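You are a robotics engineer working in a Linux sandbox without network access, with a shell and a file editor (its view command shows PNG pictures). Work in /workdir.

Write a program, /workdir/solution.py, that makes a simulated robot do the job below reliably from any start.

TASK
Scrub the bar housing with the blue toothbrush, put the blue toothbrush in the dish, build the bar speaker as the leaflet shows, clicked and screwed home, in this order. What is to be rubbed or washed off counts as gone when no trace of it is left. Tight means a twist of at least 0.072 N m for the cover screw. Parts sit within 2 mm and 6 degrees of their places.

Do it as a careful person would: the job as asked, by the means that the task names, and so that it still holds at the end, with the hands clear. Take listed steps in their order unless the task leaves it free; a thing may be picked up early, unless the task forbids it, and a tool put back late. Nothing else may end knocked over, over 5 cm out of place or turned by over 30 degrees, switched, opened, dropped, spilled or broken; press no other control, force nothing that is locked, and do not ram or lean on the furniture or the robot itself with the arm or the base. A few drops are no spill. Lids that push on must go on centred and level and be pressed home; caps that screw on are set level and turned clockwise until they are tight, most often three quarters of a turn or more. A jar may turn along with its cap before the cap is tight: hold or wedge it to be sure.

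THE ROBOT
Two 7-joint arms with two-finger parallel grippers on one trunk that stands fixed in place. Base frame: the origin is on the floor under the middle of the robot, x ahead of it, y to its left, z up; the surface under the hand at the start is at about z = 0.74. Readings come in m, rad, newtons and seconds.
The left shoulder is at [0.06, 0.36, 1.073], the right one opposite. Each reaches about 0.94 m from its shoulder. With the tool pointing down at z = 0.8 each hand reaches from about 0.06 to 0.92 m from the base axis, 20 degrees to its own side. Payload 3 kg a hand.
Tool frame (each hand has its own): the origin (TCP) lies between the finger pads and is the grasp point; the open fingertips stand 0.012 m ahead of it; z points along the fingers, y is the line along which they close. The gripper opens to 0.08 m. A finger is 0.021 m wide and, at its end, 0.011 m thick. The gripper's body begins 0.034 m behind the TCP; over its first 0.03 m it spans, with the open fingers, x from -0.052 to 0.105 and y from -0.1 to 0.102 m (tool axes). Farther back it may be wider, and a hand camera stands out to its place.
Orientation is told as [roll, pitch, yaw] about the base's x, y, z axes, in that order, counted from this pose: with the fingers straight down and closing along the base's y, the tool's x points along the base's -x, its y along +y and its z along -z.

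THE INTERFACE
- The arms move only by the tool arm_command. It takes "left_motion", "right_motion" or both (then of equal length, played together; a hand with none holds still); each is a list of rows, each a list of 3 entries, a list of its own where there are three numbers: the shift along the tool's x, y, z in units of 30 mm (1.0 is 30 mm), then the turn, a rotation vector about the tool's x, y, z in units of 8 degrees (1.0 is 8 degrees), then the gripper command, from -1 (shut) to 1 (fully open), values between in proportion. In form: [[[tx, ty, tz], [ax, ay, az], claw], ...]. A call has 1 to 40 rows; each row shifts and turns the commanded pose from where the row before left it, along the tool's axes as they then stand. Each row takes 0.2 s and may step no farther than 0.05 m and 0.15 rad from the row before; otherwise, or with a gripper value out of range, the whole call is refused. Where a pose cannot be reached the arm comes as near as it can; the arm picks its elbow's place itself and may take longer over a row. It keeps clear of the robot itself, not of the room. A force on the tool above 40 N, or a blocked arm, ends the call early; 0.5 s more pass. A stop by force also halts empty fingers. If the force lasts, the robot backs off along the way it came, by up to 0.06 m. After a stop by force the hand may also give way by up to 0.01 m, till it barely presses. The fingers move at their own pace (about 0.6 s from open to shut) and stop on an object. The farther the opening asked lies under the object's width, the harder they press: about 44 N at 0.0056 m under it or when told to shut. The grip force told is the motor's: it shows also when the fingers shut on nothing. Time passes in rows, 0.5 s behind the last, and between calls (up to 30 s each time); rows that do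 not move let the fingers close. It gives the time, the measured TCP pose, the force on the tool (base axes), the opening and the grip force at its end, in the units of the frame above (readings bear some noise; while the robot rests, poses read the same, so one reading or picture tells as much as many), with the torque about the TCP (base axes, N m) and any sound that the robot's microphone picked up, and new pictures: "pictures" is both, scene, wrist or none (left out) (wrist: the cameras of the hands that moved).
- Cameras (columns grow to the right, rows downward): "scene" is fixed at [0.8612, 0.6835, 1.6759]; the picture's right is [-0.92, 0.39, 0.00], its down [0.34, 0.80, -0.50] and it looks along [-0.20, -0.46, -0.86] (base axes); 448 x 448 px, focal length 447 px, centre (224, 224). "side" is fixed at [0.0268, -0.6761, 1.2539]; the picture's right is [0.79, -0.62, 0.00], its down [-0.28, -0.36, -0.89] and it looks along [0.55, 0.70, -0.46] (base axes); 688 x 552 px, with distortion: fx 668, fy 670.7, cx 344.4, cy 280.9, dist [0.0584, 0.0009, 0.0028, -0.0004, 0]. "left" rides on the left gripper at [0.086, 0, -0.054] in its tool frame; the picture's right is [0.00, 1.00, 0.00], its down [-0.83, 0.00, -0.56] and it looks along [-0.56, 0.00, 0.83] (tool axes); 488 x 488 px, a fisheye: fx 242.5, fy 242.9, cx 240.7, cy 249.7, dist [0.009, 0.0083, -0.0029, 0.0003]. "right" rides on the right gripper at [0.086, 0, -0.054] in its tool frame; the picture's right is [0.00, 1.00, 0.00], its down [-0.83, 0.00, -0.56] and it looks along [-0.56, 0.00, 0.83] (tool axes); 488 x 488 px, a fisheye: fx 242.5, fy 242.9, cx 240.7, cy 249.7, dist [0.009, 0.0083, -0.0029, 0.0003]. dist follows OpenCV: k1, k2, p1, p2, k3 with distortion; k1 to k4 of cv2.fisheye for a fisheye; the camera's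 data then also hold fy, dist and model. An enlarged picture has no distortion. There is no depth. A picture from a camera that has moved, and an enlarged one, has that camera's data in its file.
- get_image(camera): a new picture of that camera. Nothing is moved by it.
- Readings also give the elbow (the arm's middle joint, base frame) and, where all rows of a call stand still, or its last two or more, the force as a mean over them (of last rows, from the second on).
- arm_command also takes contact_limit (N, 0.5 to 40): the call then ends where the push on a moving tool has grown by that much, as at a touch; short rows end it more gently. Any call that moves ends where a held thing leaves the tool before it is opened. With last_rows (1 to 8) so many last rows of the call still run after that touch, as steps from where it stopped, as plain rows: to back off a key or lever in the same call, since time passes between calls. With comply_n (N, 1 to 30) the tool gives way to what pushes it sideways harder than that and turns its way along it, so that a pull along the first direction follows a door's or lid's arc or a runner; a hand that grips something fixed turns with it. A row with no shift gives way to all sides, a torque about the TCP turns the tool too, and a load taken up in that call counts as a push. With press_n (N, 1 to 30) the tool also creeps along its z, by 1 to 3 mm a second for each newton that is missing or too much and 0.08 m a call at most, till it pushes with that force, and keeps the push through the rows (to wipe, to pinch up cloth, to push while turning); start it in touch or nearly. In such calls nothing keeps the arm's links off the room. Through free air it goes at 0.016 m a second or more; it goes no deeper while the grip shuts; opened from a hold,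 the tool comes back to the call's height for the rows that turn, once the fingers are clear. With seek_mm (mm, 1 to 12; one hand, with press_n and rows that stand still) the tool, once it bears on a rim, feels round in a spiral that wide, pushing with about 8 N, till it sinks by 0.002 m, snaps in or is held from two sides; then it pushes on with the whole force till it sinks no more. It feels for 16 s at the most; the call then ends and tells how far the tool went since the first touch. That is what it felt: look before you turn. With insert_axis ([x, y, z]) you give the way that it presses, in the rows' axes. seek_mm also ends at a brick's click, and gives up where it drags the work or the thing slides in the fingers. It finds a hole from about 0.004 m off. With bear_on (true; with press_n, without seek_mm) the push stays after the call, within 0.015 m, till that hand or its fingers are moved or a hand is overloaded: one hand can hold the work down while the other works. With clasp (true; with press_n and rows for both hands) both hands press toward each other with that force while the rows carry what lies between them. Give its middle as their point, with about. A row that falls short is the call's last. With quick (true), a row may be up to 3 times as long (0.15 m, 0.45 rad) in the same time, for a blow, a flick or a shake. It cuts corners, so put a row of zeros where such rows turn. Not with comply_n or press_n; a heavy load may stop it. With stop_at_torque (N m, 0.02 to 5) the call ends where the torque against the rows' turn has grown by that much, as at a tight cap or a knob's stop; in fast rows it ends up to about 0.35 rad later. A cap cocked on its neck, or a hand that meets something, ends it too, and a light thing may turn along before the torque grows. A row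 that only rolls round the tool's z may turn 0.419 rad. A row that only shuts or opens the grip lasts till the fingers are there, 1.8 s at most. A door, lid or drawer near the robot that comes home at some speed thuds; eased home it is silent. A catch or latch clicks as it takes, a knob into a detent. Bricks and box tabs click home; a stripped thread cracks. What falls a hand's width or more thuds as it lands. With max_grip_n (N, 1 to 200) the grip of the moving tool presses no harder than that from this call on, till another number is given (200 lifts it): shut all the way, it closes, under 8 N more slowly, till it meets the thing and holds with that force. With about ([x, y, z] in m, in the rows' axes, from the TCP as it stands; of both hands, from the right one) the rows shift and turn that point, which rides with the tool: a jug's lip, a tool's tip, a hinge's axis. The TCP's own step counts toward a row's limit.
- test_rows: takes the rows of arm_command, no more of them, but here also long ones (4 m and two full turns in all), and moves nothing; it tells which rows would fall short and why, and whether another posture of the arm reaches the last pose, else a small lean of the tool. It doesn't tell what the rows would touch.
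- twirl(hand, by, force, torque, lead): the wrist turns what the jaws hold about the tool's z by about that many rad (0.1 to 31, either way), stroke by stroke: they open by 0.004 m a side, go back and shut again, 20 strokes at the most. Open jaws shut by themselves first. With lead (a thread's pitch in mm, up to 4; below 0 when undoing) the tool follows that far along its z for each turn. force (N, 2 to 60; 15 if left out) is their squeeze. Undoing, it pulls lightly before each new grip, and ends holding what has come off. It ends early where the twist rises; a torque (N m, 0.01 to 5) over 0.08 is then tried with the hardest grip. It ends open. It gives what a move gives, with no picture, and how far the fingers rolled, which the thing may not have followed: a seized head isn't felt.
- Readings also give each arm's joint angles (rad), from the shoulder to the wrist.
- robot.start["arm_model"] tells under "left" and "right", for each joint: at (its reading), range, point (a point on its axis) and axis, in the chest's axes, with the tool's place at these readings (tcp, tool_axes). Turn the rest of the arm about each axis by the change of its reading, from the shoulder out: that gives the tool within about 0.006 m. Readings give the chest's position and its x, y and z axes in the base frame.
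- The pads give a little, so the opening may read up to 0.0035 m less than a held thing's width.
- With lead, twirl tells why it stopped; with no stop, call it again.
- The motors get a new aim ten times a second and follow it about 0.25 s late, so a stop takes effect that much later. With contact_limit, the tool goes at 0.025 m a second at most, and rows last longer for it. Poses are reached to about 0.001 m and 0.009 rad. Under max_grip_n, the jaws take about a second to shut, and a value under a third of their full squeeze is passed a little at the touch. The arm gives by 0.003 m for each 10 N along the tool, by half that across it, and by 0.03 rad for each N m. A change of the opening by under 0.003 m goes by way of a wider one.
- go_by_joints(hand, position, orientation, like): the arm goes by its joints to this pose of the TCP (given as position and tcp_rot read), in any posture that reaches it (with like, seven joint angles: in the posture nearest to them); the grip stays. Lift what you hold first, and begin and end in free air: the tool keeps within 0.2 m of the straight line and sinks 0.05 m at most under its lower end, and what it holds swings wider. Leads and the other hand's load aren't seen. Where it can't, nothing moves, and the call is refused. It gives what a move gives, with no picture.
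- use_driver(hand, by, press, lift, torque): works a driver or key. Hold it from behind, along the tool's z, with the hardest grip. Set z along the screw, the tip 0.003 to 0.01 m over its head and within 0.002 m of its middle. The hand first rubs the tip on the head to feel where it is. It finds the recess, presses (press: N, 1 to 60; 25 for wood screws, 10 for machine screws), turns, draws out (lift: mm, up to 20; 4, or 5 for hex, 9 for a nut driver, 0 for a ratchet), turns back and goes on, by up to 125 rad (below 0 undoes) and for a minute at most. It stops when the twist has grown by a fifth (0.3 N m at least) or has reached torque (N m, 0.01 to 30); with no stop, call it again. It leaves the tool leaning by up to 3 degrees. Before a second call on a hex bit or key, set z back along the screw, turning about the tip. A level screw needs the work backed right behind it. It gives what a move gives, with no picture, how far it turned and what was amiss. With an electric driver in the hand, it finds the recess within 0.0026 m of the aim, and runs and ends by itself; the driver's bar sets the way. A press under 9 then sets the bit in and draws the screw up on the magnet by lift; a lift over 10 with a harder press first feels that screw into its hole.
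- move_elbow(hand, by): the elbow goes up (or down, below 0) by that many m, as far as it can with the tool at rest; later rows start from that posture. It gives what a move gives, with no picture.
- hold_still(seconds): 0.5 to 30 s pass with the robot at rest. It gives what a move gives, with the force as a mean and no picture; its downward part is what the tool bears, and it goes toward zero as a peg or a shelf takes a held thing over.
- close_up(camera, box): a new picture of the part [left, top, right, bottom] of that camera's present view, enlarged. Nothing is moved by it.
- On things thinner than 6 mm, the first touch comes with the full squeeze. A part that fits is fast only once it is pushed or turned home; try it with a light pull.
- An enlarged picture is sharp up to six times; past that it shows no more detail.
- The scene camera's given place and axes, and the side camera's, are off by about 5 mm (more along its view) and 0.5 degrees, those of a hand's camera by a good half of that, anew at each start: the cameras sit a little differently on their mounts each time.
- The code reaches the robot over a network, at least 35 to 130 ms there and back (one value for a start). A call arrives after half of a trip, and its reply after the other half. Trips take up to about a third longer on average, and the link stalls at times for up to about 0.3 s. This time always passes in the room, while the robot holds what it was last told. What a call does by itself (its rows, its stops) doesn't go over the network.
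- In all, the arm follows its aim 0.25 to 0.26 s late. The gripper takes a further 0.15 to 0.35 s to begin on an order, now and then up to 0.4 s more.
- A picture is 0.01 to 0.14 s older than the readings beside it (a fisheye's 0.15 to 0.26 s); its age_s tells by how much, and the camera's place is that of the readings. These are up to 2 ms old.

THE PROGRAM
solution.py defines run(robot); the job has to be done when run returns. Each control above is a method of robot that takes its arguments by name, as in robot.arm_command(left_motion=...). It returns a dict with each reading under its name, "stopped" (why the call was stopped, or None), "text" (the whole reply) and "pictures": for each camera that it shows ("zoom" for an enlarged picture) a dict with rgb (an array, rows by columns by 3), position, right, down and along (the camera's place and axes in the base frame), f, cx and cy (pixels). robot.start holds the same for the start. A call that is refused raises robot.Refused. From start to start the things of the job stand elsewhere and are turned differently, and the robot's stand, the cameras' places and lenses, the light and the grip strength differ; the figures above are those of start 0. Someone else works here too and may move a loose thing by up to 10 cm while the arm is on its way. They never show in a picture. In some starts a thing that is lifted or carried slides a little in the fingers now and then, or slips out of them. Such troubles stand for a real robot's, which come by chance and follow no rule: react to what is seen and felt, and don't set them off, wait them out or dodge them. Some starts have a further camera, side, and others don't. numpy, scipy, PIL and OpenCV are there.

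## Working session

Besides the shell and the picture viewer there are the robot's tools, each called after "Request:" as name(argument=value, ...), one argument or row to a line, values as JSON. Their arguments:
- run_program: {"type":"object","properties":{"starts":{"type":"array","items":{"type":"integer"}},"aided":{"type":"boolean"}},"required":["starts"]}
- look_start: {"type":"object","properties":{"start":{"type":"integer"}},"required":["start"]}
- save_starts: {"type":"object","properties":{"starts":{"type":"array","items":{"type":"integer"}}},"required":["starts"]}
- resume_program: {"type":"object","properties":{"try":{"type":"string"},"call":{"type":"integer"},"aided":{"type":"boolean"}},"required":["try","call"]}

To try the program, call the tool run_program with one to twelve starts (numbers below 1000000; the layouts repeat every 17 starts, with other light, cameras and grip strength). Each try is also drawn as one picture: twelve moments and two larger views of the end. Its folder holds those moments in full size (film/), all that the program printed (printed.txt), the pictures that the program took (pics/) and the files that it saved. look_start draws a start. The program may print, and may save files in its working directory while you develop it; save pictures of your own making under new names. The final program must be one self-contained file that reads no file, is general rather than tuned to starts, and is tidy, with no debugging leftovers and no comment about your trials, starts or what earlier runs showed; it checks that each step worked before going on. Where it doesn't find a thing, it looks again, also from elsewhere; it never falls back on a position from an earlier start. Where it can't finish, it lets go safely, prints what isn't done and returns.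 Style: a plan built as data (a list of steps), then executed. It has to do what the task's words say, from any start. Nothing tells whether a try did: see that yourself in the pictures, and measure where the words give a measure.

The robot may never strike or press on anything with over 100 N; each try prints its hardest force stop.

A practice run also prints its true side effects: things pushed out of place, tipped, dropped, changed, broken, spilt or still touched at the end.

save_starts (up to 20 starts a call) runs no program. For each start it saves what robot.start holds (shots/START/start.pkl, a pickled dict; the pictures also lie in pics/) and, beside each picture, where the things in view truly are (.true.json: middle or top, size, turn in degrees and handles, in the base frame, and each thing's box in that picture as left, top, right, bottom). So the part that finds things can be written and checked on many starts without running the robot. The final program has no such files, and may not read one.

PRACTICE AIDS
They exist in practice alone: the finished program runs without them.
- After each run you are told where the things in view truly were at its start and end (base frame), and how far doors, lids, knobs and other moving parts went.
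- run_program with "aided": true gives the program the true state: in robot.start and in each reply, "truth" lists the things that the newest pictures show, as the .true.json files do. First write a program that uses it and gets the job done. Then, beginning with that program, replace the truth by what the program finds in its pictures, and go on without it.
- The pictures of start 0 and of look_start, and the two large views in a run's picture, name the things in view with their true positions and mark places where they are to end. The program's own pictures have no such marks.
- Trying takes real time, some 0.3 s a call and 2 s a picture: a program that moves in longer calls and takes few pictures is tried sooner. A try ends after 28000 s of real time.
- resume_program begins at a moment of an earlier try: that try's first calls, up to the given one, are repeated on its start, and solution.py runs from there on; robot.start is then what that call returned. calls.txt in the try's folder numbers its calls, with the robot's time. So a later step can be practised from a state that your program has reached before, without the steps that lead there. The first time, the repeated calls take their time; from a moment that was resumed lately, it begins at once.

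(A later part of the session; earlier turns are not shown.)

```bash
cd /workdir; cat src/7_bench.py
```

```text
# ---------------------------------------------------------------------------------------------------------------------
# Finding, taking and setting down

LOOSE = [(COVER, 1), (DISH, 1), (BOARD, 1), (BRUSH, 1), (BATTERY, 1), (TUBE, 2), (DRIVER, 2), (CLAMP, 2), (GASKET, 2),
         (PLUG, 1), (FOOT, 2), (SCREW, 4)]
WORK_AREA = np.array([(-140, -620), (480, 600)])  # around the housing
BACKGROUND = np.array([(200, -400), (600, 400)])
TALLEST, LOW = 235, 25  # the heights of the tallest thing that may stand on the mat, and of the usual ones


@dataclass(frozen=True)
class Seat:
    """Where a kind belongs on a base, how hard it is pushed home, and from how high at the most it is let go."""
    kind: Kind
    base: Kind
    place: tuple
    push: float = 3
    clicks: bool = False
    drop: float = 0
    slack: float = 1.2  # how far above its place it may be felt to stop
    play: float = 3.5  # how far to the side it may be seen to sit
    leeway: tuple = ((pose(), 0),)  # changes of the place that will do, with their costs

    def goals(self, base):
        turns = [pose(yaw=yaw) for yaw in np.arange(self.kind.turns) * 360 / self.kind.turns]
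        poses, costs = zip(*[(raised(base.pose @ frame(self.place) @ change @ turn, self.drop), cost)
                             for change, cost in self.leeway for turn in turns])
        return Goals(np.array(poses), np.array(costs, float))


class Bench:
    """What is known of the bench, and the two arms that work at it."""

    def __init__(self, robot):
        self.left, self.right = Arm(robot, "left"), Arm(robot, "right")
        self.bodies = []  # all that is known to be there
        self.mounted = []  # the housing, and what moves with it
        self.leads = []  # doubtful sightings
        self.litter = Relief([], BENCH)  # whatever else is seen on the mat
        self.shunned = []  # tool poses of the grasps that the present step has tried
        self.unfit = []  # what the present try has found and cannot take
        self.veer = 0  # the yaw that is added to all looks, so that each try of a step sees things from elsewhere
        self.ground = TABLE + TALLEST  # until the tall things are known, they may be anywhere
        self.area = None

    def one(self, kind):
        for body in [*self.mounted, *self.bodies]:
            if body.kind is kind:
                return body
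        raise Setback(f"the {kind.name} is missing")

    def without(self, *bodies):
        return [body for body in self.bodies if body not in bodies]

    def arms_for(self, point):
        """Both arms, first the one on the point's side of the housing."""
        middle = self.mounted[0].middle[1] if self.mounted else 0
        return [self.left, self.right][::1 if point[1] > middle - 1 else -1]

    def park(self, arm):
        goal = frame(arm.shoulder * (1, 1.7, 1) + (450, 0, -20)) @ DOWN
        if norm(arm.tool[:3, 3] - goal[:3, 3]) > 20:
            self.move(arm, goal)

    def travel(self, arm, goal):
        """Bring the tool to the goal, with the other arm out of the way."""
        self.park(self.right if arm is self.left else self.left)
        self.move(arm, goal)

    def move(self, arm, goal):
        """Go straight up, over all that is in the way, and straight down to the goal."""
        relief = Relief(self.without(arm.load), BENCH, self.ground)
        if arm.sagging:
            clear = raised(arm.aim, max(45 - arm.room(relief, arm.aim, 40), 0))
            if np.isfinite(arm.strain(clear)):
                arm.follow([clear])
                arm.straighten()
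        way = arm.way_to(goal)
        lack = np.maximum(16 - arm.room(relief, way, 20), 0)
        way[:, 2, 3] = arched(way[:, 2, 3] + lack)
        arm.follow([way[0]] * 3 * int(lack[0] > 1) + list(way[1:]), rest=1)
        if lack[-1] > 1 and arm.feel_down(goal, 5, 6):
            arm.rise(15)
            raise Setback(f"the {arm.name} hand met something on its way down")
        if arm.sagging and arm.room(relief, goal, 40) > 40:
            arm.straighten()

    def look(self, arm, point, size, distance=None, yaw=0, lean=0):
        others = self.without(arm.load)
        screens = [body for body in others if body.gap(point) > 1]
        distance = distance or max(170, 0.9 * size)
        relief = Relief(others, BENCH, self.ground)
        self.travel(arm, vantage(arm, point, distance, yaw + self.veer, lean, relief, screens))
        view = arm.picture(point, size)
        view.hand += [replace(arm.load)] if arm.load else []
        return view

    def examine(self, arm, body, turn=0):
        """Pictures from above and from the side: of the body, or of both its ends if it is long."""
        size, distance = np.clip(2 * body.shape.radius + 50, 90, 150), 270 if arm.load else 140
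        ends, yaw = [(0, 150, 0), (0, -150, 0)] if body.shape.radius > 150 else [(0, 0, 0)], arm.yaw + turn
        return [self.look(arm, carried(body.pose, body.shape.middle + end), size, distance, yaw, lean)
                for end, leans in zip(ends, [(35, 0), (0, 35)]) for lean in leans]

    def find_housing(self):
        """Look for the housing from where the hands are, then from other places."""
        area = np.array([(250, -450), (900, 450)])
        views = [arm.picture(arm.tool[:3, 3] * (1, 0.5, 0) + UP * TABLE, 560) for arm in (self.left, self.right)]
        for point in [None, *(np.array([x, y, TABLE]) for x in (450, 620) for y in (120, -120))]:
            if point is not None:
                views.append(self.look(self.arms_for(point)[0], point, 500, 400))
            for fit in search(FULL_NEST, views, area, [])[:1]:
                if fit.good:
                    self.mounted = [Body(HOUSING, fit.body.pose @ pose(yaw=180 * (fit.body.pose[0, 0] < 0)))]
                    self.bodies = [Body(NEST, fit.body.pose), *self.mounted]
                    return
        raise Setback("the housing is not to be seen")

    def survey(self, shift=(0, 0), yaw=0):
        """Pictures of the whole work area from above."""
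        places = [(x, y) for k, y in enumerate(range(440, -441, -220)) for x in (0, 270)[::(-1) ** k]]
        points = [np.r_[self.mounted[0].middle[:2] + place + shift, TABLE] for place in places]
        return [self.look(self.arms_for(point)[0], point, 340, 370, yaw) for point in points]

    def note(self, kind, count, views, area=None):
        """Search the views for that many of the kind; what is sure goes among the bodies, the rest among the leads."""
        floors = (TABLE, TABLE + NEST_PLATE) if kind.shape.radius < 20 else (TABLE,)
        fits = search(kind, views, self.area if area is None else area, self.bodies, count, floors)
        sure = [fit.body for fit in fits[:count] if fit.good]
        self.bodies += sure
        self.leads += [fit.body for fit in fits if fit.body not in sure and fit.quality > 0.4 * kind.least]
        return sure

    def note_litter(self, views, low, high):
        """Note what the views show on the mat between these corners, apart from the known bodies."""
        grid = Grid(BENCH.low + np.multiply(BENCH.index(low), BENCH.cell), high, BENCH.cell)
        maps, seen = mosaic(views, ["mat"], grid, TABLE + 8, self.bodies)
        bare = Relief(self.bodies, grid).under(grid.places(), 4) == TABLE
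        strange = cv2.morphologyEx((seen & bare & (maps["mat"] < 0.1)).astype(np.uint8), cv2.MORPH_OPEN, grid.disc(2))
        self.litter.heights[BENCH.index(grid.places()[seen | ~bare])] = TABLE + 16.0 * strange[seen | ~bare]
        self.litter.widened.clear()

    def calibrate(self, arm):
        """Measure the housing from several sides, and with it where the camera sits on the hand."""
        housing = self.mounted[0]
        views = [self.look(arm, carried(housing.pose, (0, arm.side * y, 20)), 150, 180, yaw, lean)
                 for y, yaw, lean in [(140, -90, 30), (140, 60, 30), (0, 0, 25), (-140, -45, 0)]]
        fit, arm.eye.mount = max((fit_mount(replace(housing, pose=housing.pose @ pose(yaw=flip)), views,
                                            [self.one(NEST)]) for flip in (0, 180)), key=lambda entry: entry[0].edges)
        if fit.edges < 0.5 or norm(change_between(MOUNT, arm.eye.mount)[3:]) > 1.3:
            arm.eye.mount = MOUNT
            raise Setback(f"the {arm.name} camera's pictures of the housing do not agree")
        housing.pose, housing.views = fit.body.pose, housing.views + tuple(views)

    def look_around(self):
        self.ground = TABLE + TALLEST
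        self.find_housing()
        views = self.survey()
        self.area = mat_area(views, self.mounted[0].middle[:2] + WORK_AREA)
        for kind, area in [(TOOL_BLOCK, self.area), (LEAFLET, self.mounted[0].middle[:2] + BACKGROUND)]:
            if not self.note(kind, 1, views, area):
                views += self.survey((40, 60), -120)
                if not self.note(kind, 1, views, area):
                    raise Setback(f"the {kind.name} is not to be seen")
        self.note_drivers(views)
        self.ground, self.leads = TABLE + LOW, []
        self.calibrate(self.right)
        self.calibrate(self.left)
        self.area = mat_area(views, self.area + [[-15], [15]])
        self.refit(self.one(TOOL_BLOCK), views, (2, 2, 0, 0, 0, 1))
        self.refit(self.one(LEAFLET), views, (3, 4, 0, 0, 0, 1))
        for kind, count in LOOSE:
            self.note(kind, count, views)
        self.note_litter(views, *self.area)

    def note_drivers(self, views):
        """Tell by their colours in which of the block's two holes each driver stands."""
        stand = self.one(TOOL_BLOCK)
        orders = [[Body(kind, stand.pose @ pose(yaw=flip) @ pose(0, y, 6)) for kind, y in
                   [(ELECTRIC_DRIVER, 42), (HAND_DRIVER, -42)]] for flip in (0, 180)]
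        drivers = max(orders, key=lambda order: sum(view.colour_match(body, body.pose[None], [])[0][0]
                                                    for body in order for view in views))
        stand.pose = drivers[0].pose @ pose(0, -42, -6)
        self.bodies += drivers

    def refit(self, body, views, spread=(1.2, 1.2, 0, 0, 0, 0.3)):
        """Measure a known body anew; all that is mounted moves as one."""
        fit = measure([Guess(body, spread)], views, self.without(body))
        if fit.good:
            change = fit.body.pose @ inv(body.pose)
            for moved in self.mounted if body in self.mounted else [body]:
                moved.pose = change @ moved.pose
        return fit.good

    def floors(self, point, reach, *without):
        """The heights of the wide surfaces within that reach of the point, the widest first."""
        wide = [body for body in self.without(*without) if body.shape.radius > 100 and body.kind is not LEAFLET]
        heights = Relief(wide, around(point, reach, 1)).heights
        levels, counts = np.unique(heights // 4, return_counts=True)
        return [float(np.median(heights[heights // 4 == levels[k]])) for k in np.argsort(-counts)
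                if counts[k] > 0.04 * heights.size]

    def inspect(self, lead, reach):
        """Look down on the lead's place; returns the thing, if it is within that reach, as one of the bodies."""
        self.bodies, kind = self.without(lead), lead.kind
        size = 2 * (kind.shape.radius + reach) + 30
        view = self.look(self.arms_for(lead.middle)[0], lead.middle, size)
        area = np.clip(lead.middle[:2] + [[-reach], [reach]], *self.area)
        fits = search(kind, [view], area, self.bodies, floors=self.floors(lead.middle, reach))
        found = [fit.body for fit in fits[:1] if fit.good]
        self.bodies += found
        self.note_litter([view], lead.middle - size / 2, lead.middle + size / 2)
        return found[0] if found else None

    def find(self, kind, first=None):
        """A loose thing of this kind, seen from close by. Looks where it was, then around there, then everywhere."""
        for shift, yaw in [(None, None), ((50, 70), -150), ((-20, -70), 60)]:
            if shift:
                self.note(kind, 1, self.survey(shift, yaw))
            known = [body for body in self.without(*self.mounted, *self.unfit) if body.kind is kind]
            for lead in sorted(known, key=lambda body: body is not first):
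                body = self.inspect(lead, 15)
                if not body and (lead := self.inspect(lead, 115)):
                    body = self.inspect(lead, 15)
                if body:
                    return body
            for lead in [lead for lead in self.leads if lead.kind is kind]:
                self.leads.remove(lead)
                if body := self.inspect(lead, 15):
                    return body
        raise Setback(f"the {kind.name} is not to be seen")

    def choose_grasp(self, body, goals, shunned):
        """The arm that is to take the body to one of the goals, and its grasp; or None."""
        site = Site(self.bodies, body.middle, self.litter)
        goal_site = Site(self.without(body), goals.poses[0, :3, 3], self.litter)
        for arm in self.arms_for(body.middle):
            if grasp := best_grasp(arm, body, site, goals, goal_site, shunned):
                return arm, grasp

    def look_again(self, arm, body):
        """Measure the body anew, with a further picture from where the hand is."""
        view, others = arm.picture(body.middle, min(2 * body.shape.radius + 30, 160)), self.without(body)
        floor = self.floors(body.middle, 4, body)[0]
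        guesses = [Guess(body, (1, 1, 1, 1, 1, 0 if spins(body.kind, body.pose) else 2), None, 0.88, TABLE),
                   *ways_to_lie(body, floor, 1, 2), *other_rests(body, floor)]
        fit = measure(guesses, [*body.views, view], others, tries=6)
        if not refine(Guess(fit.body, np.zeros(6)), [view], others).good:
            body.views = ()
            raise Setback(f"the {body.kind.name} is no longer where it was seen")
        body.pose, body.views = fit.body.pose, (*body.views, view)

    def take(self, body, goals):
        """Take hold of the body in a way that suits the goals; returns the arm that holds it, or None if none can."""
        shunned = list(self.shunned)
        for _ in range(3):
            if not (choice := self.choose_grasp(body, goals, shunned)):
                return None
            (arm, grasp), seen = choice, body.pose
            self.shunned.append(body.pose @ grasp.before)
            arm.open(grasp.opening)
            self.travel(arm, raised(body.pose @ grasp.before, 40))
            self.look_again(arm, body)
            if norm(change_between(seen, body.pose) / (2, 2, 2, 4, 4, 4)) < 1:
                break
        tool, body.views = body.pose @ grasp.before, ()
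        arm.follow([raised(tool, 30)])
        touched = arm.feel_down(tool, 5, 4)
        if touched and (arm.tool - tool)[2, 3] > 2:
            arm.rise(30)
            raise Setback(f"a finger met something beside the {body.kind.name}")
        if not touched and norm(arm.tool[:3, 3] - tool[:3, 3]) > 1.0:
            arm.follow([tool])
        off = change_between(np.eye(4), inv(arm.tool) @ tool) * (1, 0, 1, 0, 1, 0)
        arm.shut(grasp.grip.force)
        if not -3.5 < arm.opening - grasp.grip.width < 2:
            arm.open(grasp.opening)
            arm.rise(30)
            raise Setback(f"the fingers missed the {body.kind.name}")
        arm.load, arm.hold = body, nudged(np.eye(4), off) @ inv(grasp.after)
        arm.width, arm.origin = grasp.grip.width, arm.tool
        return arm

    def check_hold(self, arm, view):
        """Measure how the load sits in the fingers: as before, squared up by the pads, or after sliding in them."""
        pads, skew = view.tool @ pose(z=8), np.degrees(np.arcsin(arm.hold[1, 2] * np.sign(arm.hold[2, 2])))
        guesses = []
        for share in np.linspace(0, 1, int(abs(skew) / 3) + 1):
            body = replace(arm.load, pose=pads @ pose(roll=share * skew) @ pose(z=-8) @ arm.hold)
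            guesses += [Guess(body, (0.5, 0.3 + abs(skew) / 20, 0.15, 1, 1.2, 1), pads),
                        Guess(body, (3, 0.4, 3, 2, 6, 2), pads, odds=0.7)]
        fit = measure(guesses, [view], [], len(guesses))
        if fit.edges < 0.4:
            slid = [Guess(replace(arm.load, pose=pads @ pose(pitch=pitch) @ pose(z=-8) @ arm.hold),
                          (4, 0.5, 4, 3, 5, 3), pads) for pitch in range(-30, 31, 15)]
            fit = max(fit, measure(slid, [view], []), key=lambda fit: fit.edges)
        if fit.edges > 0.35:
            arm.hold = inv(view.tool) @ fit.body.pose
            arm.load.pose = arm.tool @ arm.hold
        return fit.edges > 0.35

    def lack(self, arm, tool, side, below):
        """By how much the tool pose must be raised for the fingers and the load to have that much room."""
        relief = Relief(self.without(arm.load), around(carried(tool, arm.hold[:3, 3]), arm.load.shape.radius + 90, 0.5))
        return below - relief.headroom(arm.tips(tool), side)

    def best_goal(self, arm, goals):
        site = Site(self.without(arm.load), goals.poses[0, :3, 3], self.litter)
        for ease in (0, 3):
            grip, width = inv(arm.hold) @ pose(z=-ease), arm.width - ease
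            cost, goal = goals.best(arm, grip, arm.posture(arm.tool)[2], width, site)
            if np.isfinite(cost):
                return goal
        raise Setback(f"the {arm.load.kind.name} cannot be set down as it is held")

    def let_go(self, arm):
        arm.ease()
        arm.open(max(arm.opening + 3.3, arm.width + 2))
        arm.rise(35)

    def put_back(self, arm):
        """Set the load down where it was taken."""
        self.travel(arm, raised(arm.origin, 20))
        arm.feel_down(raised(arm.origin, -1), 3)
        self.let_go(arm)

    def free_spot(self, arm):
        """A place on the mat that is within easy reach of the arm and has much room around it."""
        places, heights = BENCH.places(TABLE), np.maximum(Relief(self.bodies, BENCH).heights, self.litter.heights)
        heights[((places[..., :2] < self.area[0]) | (places[..., :2] > self.area[1])).any(-1)] += 10
        room = np.min([BENCH.cell * cv2.distanceTransform((heights < TABLE + high).astype(np.uint8), cv2.DIST_L2, 3)
                       - more for high, more in [(1, 0), (25, 50), (60, 130)]], axis=0)
        worth = np.minimum(room, 70) - 0.1 * np.abs(norm((places - arm.shoulder)[..., :2], axis=-1) - 450)
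        return places[np.unravel_index(worth.argmax(), worth.shape)]

    def set_aside(self, body):
        """Move the body to a free spot, and stand it up there if the hand can turn it so far.
        Returns whether a hand could take it."""
        arm = self.arms_for(body.middle)[0]
        spot = self.free_spot(arm)
        self.note_litter([self.look(arm, spot, 260)], spot - 130, spot + 130)
        spot = self.free_spot(arm)
        poses = np.array([frame(spot) @ pose(yaw=yaw) @ resting(body.kind, rest)
                          for rest in body.kind.rests for yaw in range(0, 360, 15)])
        poses = poses[poses[:, 0, 2] > -0.01]
        goals = Goals(poses, angle_between(poses[:, :3, 2], UP) / 12)
        if not (arm := self.take(body, goals)):
            return False
        goal = self.best_goal(arm, goals)
        self.travel(arm, raised(goal, 15) @ inv(arm.hold))
        self.check_hold(arm, arm.picture(body.middle, 2 * min(body.shape.radius, 50) + 50))
        arm.feel_down(raised(goal, -3) @ inv(arm.hold))
        self.let_go(arm)
        return True
```

```bash
cd /workdir; cat src/1_geometry.py src/2_things.py src/3_relief.py
```

```text
"""Scrub the bar housing, put the toothbrush in the dish, and build the bar speaker.

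Every thing has a model made of convex solids. The models serve to find the things in the pictures of the hand
cameras, to measure their poses by their edges, and to keep the hands clear of them. The job is the list PLAN.
Lengths are in mm, angles in degrees and forces in N; poses are 4 x 4 matrices in the base frame.
"""
import re
from contextlib import suppress
from dataclasses import dataclass, field, replace
from functools import cache, cached_property
from itertools import combinations, product

import cv2
import numpy as np
from numpy.linalg import inv, norm
from scipy.spatial import ConvexHull
from scipy.spatial.transform import Rotation

TABLE = 740.0
UP = np.array([0.0, 0.0, 1.0])
CREASE = 40  # a sharper bend between two faces shows as a line


# ---------------------------------------------------------------------------------------------------------------------
# Geometry

def frame(position=(0, 0, 0), axes=np.eye(3)):
    result = np.eye(4)
    result[:3, :3], result[:3, 3] = axes, position
    return result


def pose(x=0, y=0, z=0, roll=0, pitch=0, yaw=0):
    return frame((x, y, z), Rotation.from_euler("xyz", [roll, pitch, yaw], degrees=True).as_matrix())


def carried(by, points):
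    """Points of the frame `by`, told in its parent frame; `by` may be a stack of frames."""
    by = np.asarray(by)
    moved = np.asarray(points) @ np.swapaxes(by[..., :3, :3], -1, -2)
    return moved + (by[:3, 3] if by.ndim == 2 else by[..., None, :3, 3])


def nudged(start, change):
    """A pose shifted by change[:3] and turned about its own origin by the rotation vector change[3:]."""
    change = np.array(change, float)
    result = np.tile(start, change.shape[:-1] + (1, 1))
    result[..., :3, :3] = Rotation.from_rotvec(change[..., 3:], degrees=True).as_matrix() @ start[:3, :3]
    result[..., :3, 3] += change[..., :3]
    return result


def change_between(start, end):
    turn = Rotation.from_matrix(end[:3, :3] @ start[:3, :3].T).as_rotvec(degrees=True)
    return np.r_[end[:3, 3] - start[:3, 3], turn]


def raised(start, height):
    return frame(UP * height) @ start


def unit(vectors):
    return vectors / np.maximum(norm(vectors, axis=-1, keepdims=True), 1e-9)


def angle_between(a, b):
    return np.degrees(np.arccos(np.clip((unit(a) * unit(b)).sum(-1), -1, 1)))


def lots(count, columns=1):
    """Evenly spread numbers between 0 and 1."""
    return np.arange(count)[:, None] * np.sqrt([2, 3, 5, 7, 11, 13][:columns]) % 1


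class Solid:
    """A convex body of one colour: the hull of some points. An unlined one shows no creases."""

    def __init__(self, points, colour=None, lined=True):
        hull = ConvexHull(np.array(points, float))
        self.colour, self.lined = colour, lined
        self.corners = hull.points[hull.vertices]
        self.triangles, self.normals = hull.points[hull.simplices], hull.equations[:, :3]
        self.planes, face = np.unique(hull.equations.round(5) + 0.0, axis=0, return_inverse=True)
        self.edges = np.array([[*np.delete(self.triangles[i], k, axis=0), self.normals[i], self.normals[j]]
                               for i, neighbours in enumerate(hull.neighbors) for k, j in enumerate(neighbours)
                               if j > i and face[i] != face[j]])
        self.edges = self.edges[lined | (angle_between(self.edges[:, 2], self.edges[:, 3]) < CREASE)]


def circle(radius, z, at=(0, 0), span=(0, 360)):
    steps = max(2, round((span[1] - span[0]) / (10 if radius > 12 else 20)))
    angles = np.radians(np.linspace(*span, steps + 1))
    radius = radius * (1 + (angles[1] - angles[0]) ** 2 / 10)
    return np.c_[at[0] + radius * np.cos(angles), at[1] + radius * np.sin(angles), np.full(steps + 1, z)]


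def oblong(half, z, at=(0, 0), corner=0):
    """The closed outline of a level rectangle, with rounded corners if `corner` gives their radius."""
    signs = [(1, 1), (-1, 1), (-1, -1), (1, -1)]
    centres = [np.add(at, np.multiply(sign, np.subtract(half, corner))) for sign in signs]
    points = np.vstack([circle(corner, z, centre, (90 * k, 90 * k + 90)) if corner else [[*centre, z]]
                        for k, centre in enumerate(centres)])
    return np.vstack([points, points[:1]])


def drum(radius, heights, colour, at=(0, 0), top_radius=None, lined=True):
    return Solid(np.vstack([circle(radius, heights[0], at), circle(top_radius or radius, heights[1], at)]),
                 colour, lined)


def block(half, heights, colour, at=(0, 0), corner=0, lined=True):
    return Solid(np.vstack([oblong(half, z, at, corner) for z in heights]), colour, lined)


def pillow(half, heights, rounding, colour):
    """A block with all its edges rounded."""
    return Solid(np.vstack([oblong(np.subtract(half, rounding * (1 - np.cos(angle))), z, corner=rounding * np.cos(angle))
                            for angle in np.radians([0, 28, 56, 84]) for sag in [rounding * (1 - np.sin(angle))]
                            for z in (heights[0] + sag, heights[1] - sag)]), colour)


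def line(points, facing=UP):
    """A line drawn on a surface."""
    return np.array([[a, b, facing, facing] for a, b in zip(points[:-1], points[1:])], float)


class Shape:
    """Solids and lines in one frame, with sample points along their edges and on their skin."""

    def __init__(self, *pieces):
        self.solids = [piece for piece in pieces if isinstance(piece, Solid)]
        self.lines = [piece for piece in pieces if not isinstance(piece, Solid)]
        self.corners = np.vstack([solid.corners for solid in self.solids])
        self.middle = (self.corners.min(0) + self.corners.max(0)) / 2
        self.radius = norm(self.corners - self.middle, axis=1).max()
        self.planes = np.vstack([solid.planes for solid in self.solids])
        self.firsts = np.cumsum([0] + [len(solid.planes) for solid in self.solids[:-1]])

    @cached_property
    def edges(self):
        """Per sample: point, direction, the normals of both sides, length, whether it is a crease, and a lot."""
        edges = np.vstack([solid.edges for solid in self.solids] + self.lines)
        lengths = norm(edges[:, 1] - edges[:, 0], axis=1)
        counts = np.ceil(lengths / 1.2).astype(int)
        share = np.concatenate([(np.arange(count) + 0.5) / count for count in counts if count])
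        start, end, left, right = np.repeat(edges, counts, axis=0).transpose(1, 0, 2)
        bend = angle_between(left, right)
        return (start + (end - start) * share[:, None], unit(end - start), left, right,
                np.repeat(lengths / np.maximum(counts, 1), counts), (bend > CREASE) | (bend < 0.01),
                lots(len(share))[:, 0])

    @cached_property
    def skin(self):
        """Per sample: point, normal and the number of its solid."""
        triangles = np.vstack([solid.triangles for solid in self.solids])
        areas = np.cumsum(norm(np.cross(triangles[:, 1] - triangles[:, 0], triangles[:, 2] - triangles[:, 0]), axis=1))
        lot = lots(900, 3)
        chosen = np.searchsorted(areas, lot[:, 0] * areas[-1])
        weights = np.diff(np.sort(lot[:, 1:], axis=1), prepend=0, append=1)
        points = (triangles[chosen] * weights[..., None]).sum(1)
        normals = np.vstack([solid.normals for solid in self.solids])[chosen]
        owner = np.repeat(np.arange(len(self.solids)), [len(solid.triangles) for solid in self.solids])[chosen]
        bare = self.gap(points + 0.05 * normals) > 0
        return points[bare], normals[bare], owner[bare]

    def gap(self, points):
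        return np.maximum.reduceat(points @ self.planes[:, :3].T + self.planes[:, 3], self.firsts, axis=-1).min(-1)

    def hides(self, points, eye):
        """Which of the points the shape hides from the eye."""
        rays = eye - points
        along = np.clip(((self.middle - points) * rays).sum(1) / (rays * rays).sum(1), 0, 1)
        result = norm(points + rays * along[:, None] - self.middle, axis=1) < self.radius
        if result.any():
            here = (points[result] @ self.planes[:, :3].T + self.planes[:, 3] + 0.15).astype(np.float32)
            rise = (self.planes[:, :3] @ eye + self.planes[:, 3] + 0.15).astype(np.float32) - here
            crossing = -here / np.where(rise == 0, 1e-9, rise)
            enters = np.maximum.reduceat(np.where(rise < 0, crossing, 0), self.firsts, axis=1)
            leaves = np.minimum.reduceat(np.where(rise < 0, 1, crossing), self.firsts, axis=1)
            result[result] = (np.maximum(enters, 0) < np.minimum(leaves, 1)).any(1)
        return result
# ---------------------------------------------------------------------------------------------------------------------
# The things. Each stands upright on z = 0 of its frame, turned as it belongs in the housing, whose length is along y.

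# Ranges of red and blue against green and of brightness, as logarithms, with the mat's own taken off.
COLOURS = {
    "mat": [(-0.04, 0.05), (-0.04, 0.04), (-1.3, 0.5)],
    "tan": [(0.27, 0.44), (-0.54, -0.28), (-1.2, 0.3)],
    "dark": [(0.09, 0.25), (-0.16, -0.04), (-3.0, -0.55)],
    "grey": [(0.11, 0.18), (-0.12, -0.06), (-1.0, 0.05)],
    "white": [(0.10, 0.20), (-0.22, -0.09), (-0.4, 0.9)],
    "steel": [(0.07, 0.19), (-0.17, -0.04), (-1.0, 0.9)],
    "red": [(0.5, 1.7), (-0.35, 0.0), (-2.2, 0.2)],
    "green": [(-0.7, 0.0), (-0.66, -0.2), (-1.7, 0.2)],
    "purple": [(0.24, 0.7), (0.18, 0.8), (-1.5, 0.3)],
    "blue": [(-0.7, -0.03), (0.14, 0.8), (-1.7, 0.2)],
    "yellow": [(0.3, 0.5), (-1.5, -0.75), (-1.4, 0.2)],
}
SIGNS = (-1, 1)
QUARTERS = list(product(SIGNS, SIGNS))
ALONG_X, ALONG_Y, ANY_YAW = (90, 270), (0, 180), tuple(range(0, 360, 15))
SKEWS = (0, 12, -12, 24, -24, 36, -36)


@dataclass(eq=False)
class Grip:
    """How the pads take a thing from above: over which points, with which yaws, and how far down, best first."""
    tops: tuple
    width: float
    yaws: tuple
    bites: tuple
    tilts: tuple = (0, 10, -10, 20, -20, 30, -30, 38, -38, 45, -45, 51, -51)
    force: float = 200
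    skews: tuple = (0,)  # errors of yaw that the pads put right by turning the thing


@dataclass(eq=False)
class Kind:
    name: str
    shape: Shape
    turns: int = 1  # how many times in a full turn about its z it is the same; 24 stands for round
    grips: tuple = ()  # the best first
    rests: tuple = (pose(),)  # the ways in which it may lie
    least: float = 0.3  # the quality that a fit must have
    swing: float = None  # the most that it is turned, if only one of its ways round counts
    lookalikes: tuple = ()  # yaws at which it looks nearly the same


@dataclass(eq=False)
class Body:
    kind: Kind
    pose: np.ndarray
    views: tuple = ()  # the pictures that showed it where it now is

    @property
    def shape(self):
        return self.kind.shape

    @property
    def middle(self):
        return carried(self.pose, self.shape.middle)

    @property
    def corners(self):
        return carried(self.pose, self.shape.corners)

    def gap(self, points):
        return self.shape.gap(carried(inv(self.pose), points))

    def hides(self, points, eye):
        back = inv(self.pose)
        return self.shape.hides(carried(back, points), carried(back, eye))


SCREW_PLACES = [(38.5 * i, 181 * j) for i, j in QUARTERS]
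BOARD_PINS = [(0, -29), (-19, 29), (19, 29)]
NEST_PLATE, FLOOR, RIM = 7.2, 12.5, 35.0


def housing_shape():
    pieces = [block((47.8, 199.7), (9, FLOOR), "dark", lined=False), line(oblong((45.4, 197.3), FLOOR)),
              line(oblong((47.8, 199.7), RIM)), line(oblong((45.4, 197.3), RIM)),
              drum(20.7, (FLOOR, 19), "dark"), *(line(circle(radius, 19)) for radius in (18.7, 12.4, 10.5))]
    for side in SIGNS:
        pieces += [block((1.2, 199.7), (9, RIM), "dark", (46.6 * side, 0), lined=False),
                   block((47.8, 1.2), (9, RIM), "dark", (0, 198.5 * side), lined=False),
                   drum(7.5, (FLOOR, 22.5), "dark", (0, 181 * side), 6.7), line(circle(5.45, 22.5, (0, 181 * side))),
                   block((1.25, 12), (11, 21), "dark", (34.15 * side, 56))]
    for i, j in QUARTERS:
        post = (0, 118 * j + 36 * i)
        rib = [circle(radius, 24.4, span=(25, 65)) * (i, j, 1) for radius in (31.1, 33)]
        pieces += [drum(4.9, (11, 30.8), "dark", post), drum(2.45, (30.8, 39), "dark", post),
                   block((5.85, 1.25), (11, 21), "dark", (29.55 * i, 56 + 13.3 * j))]
        for seat in (np.array([0, 118 * side, 0]) for side in SIGNS):
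            pieces += [Solid(np.vstack([*rib, *(arc * (1, 1, 0.5) for arc in rib)]) + seat, "dark", lined=False),
                       line(np.vstack([rib[0], rib[1][::-1], rib[0][:1]]) + seat)]
    for at in SCREW_PLACES:
        pieces += [drum(5.45, (11, RIM), "dark", at), line(circle(2.65, RIM, at))]
    for at in BOARD_PINS:
        pieces += [drum(3.3, (11, 25.6), "dark", at), drum(1.55, (25.6, 31.2), "dark", at)]
    return Shape(*pieces)


def driver_shape():
    window = np.vstack([circle(25.15, 8.5, span=(-25, 25)), circle(19.6, 10.6, span=(-25, 25))[::-1]])
    windows = [carried(pose(yaw=yaw), window) for yaw in (0, 90, 180, 270)]
    return Shape(drum(28.95, (2.95, 3.15), "white"), drum(24.9, (0, 8.2), "steel", lined=False),
                 drum(25, (8.2, 10.4), "steel", top_radius=19.3, lined=False),
                 *(Solid(np.vstack([corners, corners - 0.2 * UP]), "dark") for corners in windows),
                 drum(17.95, (10.4, 16.3), "steel", lined=False), drum(17.95, (16.3, 23.6), "dark", lined=False),
                 drum(16.65, (23.6, 25.85), "white"), block((1.2, 9.2), (10.8, 16.85), "white", (22.8, 0)))


def brush_shape():
    """The brush lies along y with its head at -y and its bristles down; its axis is at z = 12."""
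    profile = [(-62, 2.7, 2.3), (-42, 2.7, 2.4), (-20, 4.2, 3.5), (2, 6.4, 5.4), (16, 6.3, 5.4), (28, 5.6, 4.6),
               (58, 6.6, 5.6), (78, 6.3, 5.4), (88, 4.8, 4.0), (95.5, 1.5, 1.2)]
    rings = [circle(1, 0)[:, [0, 2, 1]] * (wide, 0, high) + (0, y, 12) for y, wide, high in profile]
    head = [(side * x, y, z) for side in SIGNS for z in (9.6, 14.2)
            for x, y in [(2.7, -61), (6.2, -69), (6.2, -89.5), (3.7, -93.5)]]
    return Shape(*(Solid(np.vstack(pair), "blue" if k in (3, 6) else "white", lined=False)
                   for k, pair in enumerate(zip(rings, rings[1:]))),
                 Solid(head, "white"), block((5, 11.5), (0, 9.6), "steel", (0, -80)))


def electric_driver_shape():
    """The bit's tip is at z = 0."""
    arm = [(5.1, 1.15), (1.15, 1.15), (1.15, 5.1)]
    cross = [(i * x, j * y, 220) for i, j in [(1, 1), (-1, 1), (-1, -1), (1, -1)] for x, y in arm[::i * j]]
    panel = oblong((13.2, 36.6), 0, (0, 152.6))[:, [0, 2, 1]]
    return Shape(pillow((20.65, 20.65), (112, 220), 5, "blue"), line(cross + cross[:1]),
                 *(line(panel + (0, 20.7 * side, 0), (0, side, 0)) for side in SIGNS),
                 Solid(np.vstack([circle(14.2, 112), circle(14.2, 93), circle(7, 86)]), "dark"),
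                 Solid(np.vstack([circle(3.3, 86), circle(3.3, 7), circle(0.8, 0)]), lined=False),
                 block((9, 4), (98.2, 106.2), "red", (-22, 0)))


HOUSING = Kind("housing", housing_shape(), least=0.2)
NEST = Kind("nest", Shape(
    block((67.8, 221.8), (0, 7.2), "tan"), *(block((8, 149.7), (7.2, 21.4), "tan", (57.7 * side, 0)) for side in SIGNS),
    *(block((29.7, 9), (7.2, 21.4), "tan", (0, 210.9 * side)) for side in SIGNS)))
FULL_NEST = Kind("housing in its nest", Shape(
    *NEST.shape.solids, block((47.8, 199.7), (7.2, RIM), "dark", lined=False), line(oblong((47.8, 199.7), RIM))), 2)
BATTERY = Kind("battery", Shape(pillow((31.8, 11), (0, 18), 3, "purple")), 2,
               [Grip([(x, 0, 15) for x in (0, 16, -16, 22, -22)], 22, ALONG_Y, (8, 6, 4), skews=SKEWS),
                Grip([(0, 0, 15)], 63.6, ALONG_X, (8, 6, 4))])
GASKET = Kind("gasket", Shape(
    *(Solid(np.vstack([circle(radius, z, span=(start, start + 20)) for radius in (23.9, 29) for z in (0, 5)]), "grey",
            lined=False) for start in range(0, 360, 20)),
    *(line(circle(radius, z)) for radius in (23.5, 29) for z in (0, 5))), 24, [Grip([(0, 0, 5)], 58, ANY_YAW, (4.2,))])
DRIVER = Kind("driver", driver_shape(), 1, [Grip([(0, 0, 22.8)], 36, ANY_YAW, (8, 6))], lookalikes=(0, 90, 180, 270))
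BOARD = Kind("main board", Shape(
    block((25, 35), (0, 1.6), "green"), block((8, 9.75), (1.6, 14.8), "steel", (-9.1, 10)),
    block((5.1, 9.55), (1.6, 9), "white", (11, -8)), line(oblong((2.05, 6.6), 9, (11, -8))),
    *(line(circle(radius, 1.6, at)) for at in BOARD_PINS for radius in (2, 3.15))), 1,
    [Grip([(-9.1, 13, 14.8), (-9.1, 10, 14.8)], 16, ALONG_X, (9, 6.5, 4.5)),
     Grip([(-9.1, 10, 14.8)], 19.5, ALONG_Y, (9, 6.5, 4.5))])
PLUG = Kind("blue plug", Shape(block((5.95, 10.95), (6, 19.4), "blue"), block((1.8, 6), (0, 6), None),
                               block((3.9, 7), (19.4, 19.6), None)), 2,
            [Grip([(0, 0, 19.4)], width, yaws, (10, 7), skews=SKEWS[:5]) for width, yaws in [(22, ALONG_Y), (12, ALONG_X)]],
            rests=(pose(), pose(pitch=90)))
CLAMP = Kind("clamp", Shape(block((7.9, 43), (13.8, 21.8), "white"),
                            *(drum(6.1, (0, 13.8), "steel", (0, 36 * side)) for side in SIGNS)), 2,
             [Grip([(0, y, 21.8) for y in (0, 15, -15)], 16, ALONG_X, (7, 5), skews=SKEWS)])
TUBE = Kind("bass tube", Shape(drum(11.45, (0, 31), "red"), line(circle(9.5, 31))), 24,
            [Grip([(0, 0, 31)], 23, ANY_YAW, (12, 8))], rests=(pose(), pose(roll=90)))
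COVER = Kind("cover", Shape(
    block((47.9, 200), (4.3, 6.7), "dark"), block((27.85, 200), (6.7, 27.3), "dark"),
    block((15, 30), (27.3, 27.4), "white"), block((45, 197), (0, 4.3), None, lined=False),
    *(line(circle(3.4, 6.7, at)) for at in SCREW_PLACES), *(line(circle(4.4, 27.3, (0, 181 * side))) for side in SIGNS),
    *(line(oblong((17, 1.28), 27.3, (0, side * y))) for side in SIGNS for y in range(75, 146, 7))), 1,
    [Grip([(0, 0, 27.3)], 55.7, ALONG_X, (15, 11))], swing=90)
FOOT = Kind("rubber foot", Shape(
    Solid(np.vstack([circle(8.9, 5.9), circle(8.9, 13.9), circle(7.95, 15.1)]), "grey"),
    Solid(np.vstack([circle(3.9, 5.9), circle(3.9, 0.8), circle(2.8, 0)]), "grey")), 24,
    [Grip([(0, 0, 14.5)], 18, ANY_YAW, (7.5, 5.5, 3.5))], rests=(pose(), pose(roll=90), pose(roll=44)))
SCREW = Kind("screw", Shape(Solid(np.vstack([circle(4.45, 9.7), circle(4.45, 12.7), circle(3.6, 13.8)]), "steel"),
                            drum(2.45, (0, 9.7), "steel"), line(circle(2.9, 13.8))), 24,
             [Grip([(0, 0, 13.8)], 9, ANY_YAW, (5, 3.8), force=20)], rests=(pose(), pose(roll=79)))
BRUSH = Kind("toothbrush", brush_shape(), 1, [Grip([(0, 22, 16)], 12.5, (270,), (13,), tilts=(-12,)),
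                                              Grip([(0, 22, 16)], 12.5, (270,), (13, 10), tilts=(-4, 4))])
DISH = Kind("dish", Shape(
    block((32, 117), (0, 4), "white", corner=11, lined=False), line(oblong((35, 120), 16, corner=14)),
    *(block((2, 110), (0, 16), "white", (33 * side, 0), lined=False) for side in SIGNS),
    *(block((28, 2), (0, 16), "white", (0, 118 * side), lined=False) for side in SIGNS)), 2)
ELECTRIC_DRIVER = Kind("electric driver", electric_driver_shape(), 1,
                       [Grip([(0, 0, 220)], 41.3, ALONG_X, (41,), tilts=(0,))])
TOOL_BLOCK = Kind("tool block", Shape(block((35, 95), (0, 70), "tan"),
                                      *(line(circle(4.8, 70, (0, 42 * side))) for side in SIGNS)), 2, least=0.18)
HAND_DRIVER = Kind("hand driver", Shape(Solid(np.vstack([circle(11, 84), circle(16, 175), circle(11, 191)]), "yellow"),
                                        drum(3.3, (0, 84), None)), 24)
LEAFLET = Kind("leaflet", Shape(Solid([(x, 210 * side, z) for side in SIGNS
                                       for x, z in [(0, 0), (150, 287), (150, 286), (0.5, 0)]], "white")), least=0.2, swing=25)

PALM = Kind("palm", Shape(block((22, 103), (-112, -34), None), block((12, 16), (-80, -42), None, at=(-39, 0))))
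FINGER = Kind("finger", Shape(
    block((9, 6), (-5.5, 12), None, at=(0, 6)),
    Solid([(x, y, z) for x in (-10.5, 10.5) for y, z in [(0, -5.5), (13, -5.5), (25, -21), (25, -34), (4, -34)]])))
MOUNT = frame((86, 0, -54), np.array([[0, 1, 0], [-0.8268, 0, -0.5625], [-0.5625, 0, 0.8268]]).T)
MOUNT_SPREAD = (2, 2, 4, 0.3, 0.3, 0.3)


def hand_bodies(tool, opening):
    return [Body(PALM, tool), *(Body(FINGER, tool @ pose(yaw=yaw) @ pose(y=opening / 2)) for yaw in (0, 180))]
# ---------------------------------------------------------------------------------------------------------------------
# The bench seen from above

class Grid:
    """Square cells over a level rectangle: rows run along x, columns along y."""

    def __init__(self, low, high, cell):
        self.low, self.cell = np.array(low[:2], float), cell
        self.size = tuple(np.ceil((np.array(high[:2]) - self.low) / cell).astype(int) + 1)

    def places(self, z=0.0):
        x, y = (np.indices(self.size) * self.cell) + self.low[:, None, None]
        return np.stack([x, y, np.broadcast_to(z, self.size)], -1)

    def index(self, points):
        cells = np.clip(np.rint((points[..., :2] - self.low) / self.cell), 0, np.subtract(self.size, 1)).astype(int)
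        return cells[..., 0], cells[..., 1]

    def disc(self, radius):
        steps = np.arange(-int(radius / self.cell), int(radius / self.cell) + 1) * self.cell
        return (np.hypot(*np.meshgrid(steps, steps)) <= radius + 0.2 * self.cell).astype(np.uint8)


class Relief:
    """The heights and colours of the bodies' upper sides. What stays above it can come and go vertically."""

    def __init__(self, bodies, grid, ground=TABLE):
        self.grid, self.widened = grid, {}
        self.heights, self.colours = np.full(grid.size, ground, np.float32), np.full(grid.size, "", "U8")
        places = grid.places()
        for body in bodies:
            for solid in body.shape.solids:
                rows, columns = grid.index(carried(body.pose, solid.corners))
                window = np.s_[rows.min():rows.max() + 1, columns.min():columns.max() + 1]
                planes = solid.planes @ inv(body.pose)
                steep = np.where(np.abs(planes[:, 2]) < 1e-4, 1e-4, planes[:, 2])
                levels = -(places[window][..., :2] @ planes[:, :2].T + planes[:, 3]) / steep
                top = levels[..., steep > 0].min(-1)
                higher = (top >= levels[..., steep < 0].max(-1)) & (top > self.heights[window])
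                self.heights[window][higher], self.colours[window][higher] = top[higher], solid.colour or ""

    def under(self, points, margin=0.0):
        """The greatest height within the margin of each point."""
        if margin not in self.widened:
            self.widened[margin] = cv2.dilate(self.heights, self.grid.disc(margin))
        return self.widened[margin][self.grid.index(points)]

    def headroom(self, points, margin=0.0):
        return (points[..., 2] - self.under(points, margin)).min(-1)


def around(point, half, cell):
    return Grid(np.subtract(point[:2], half), np.add(point[:2], half), cell)
```

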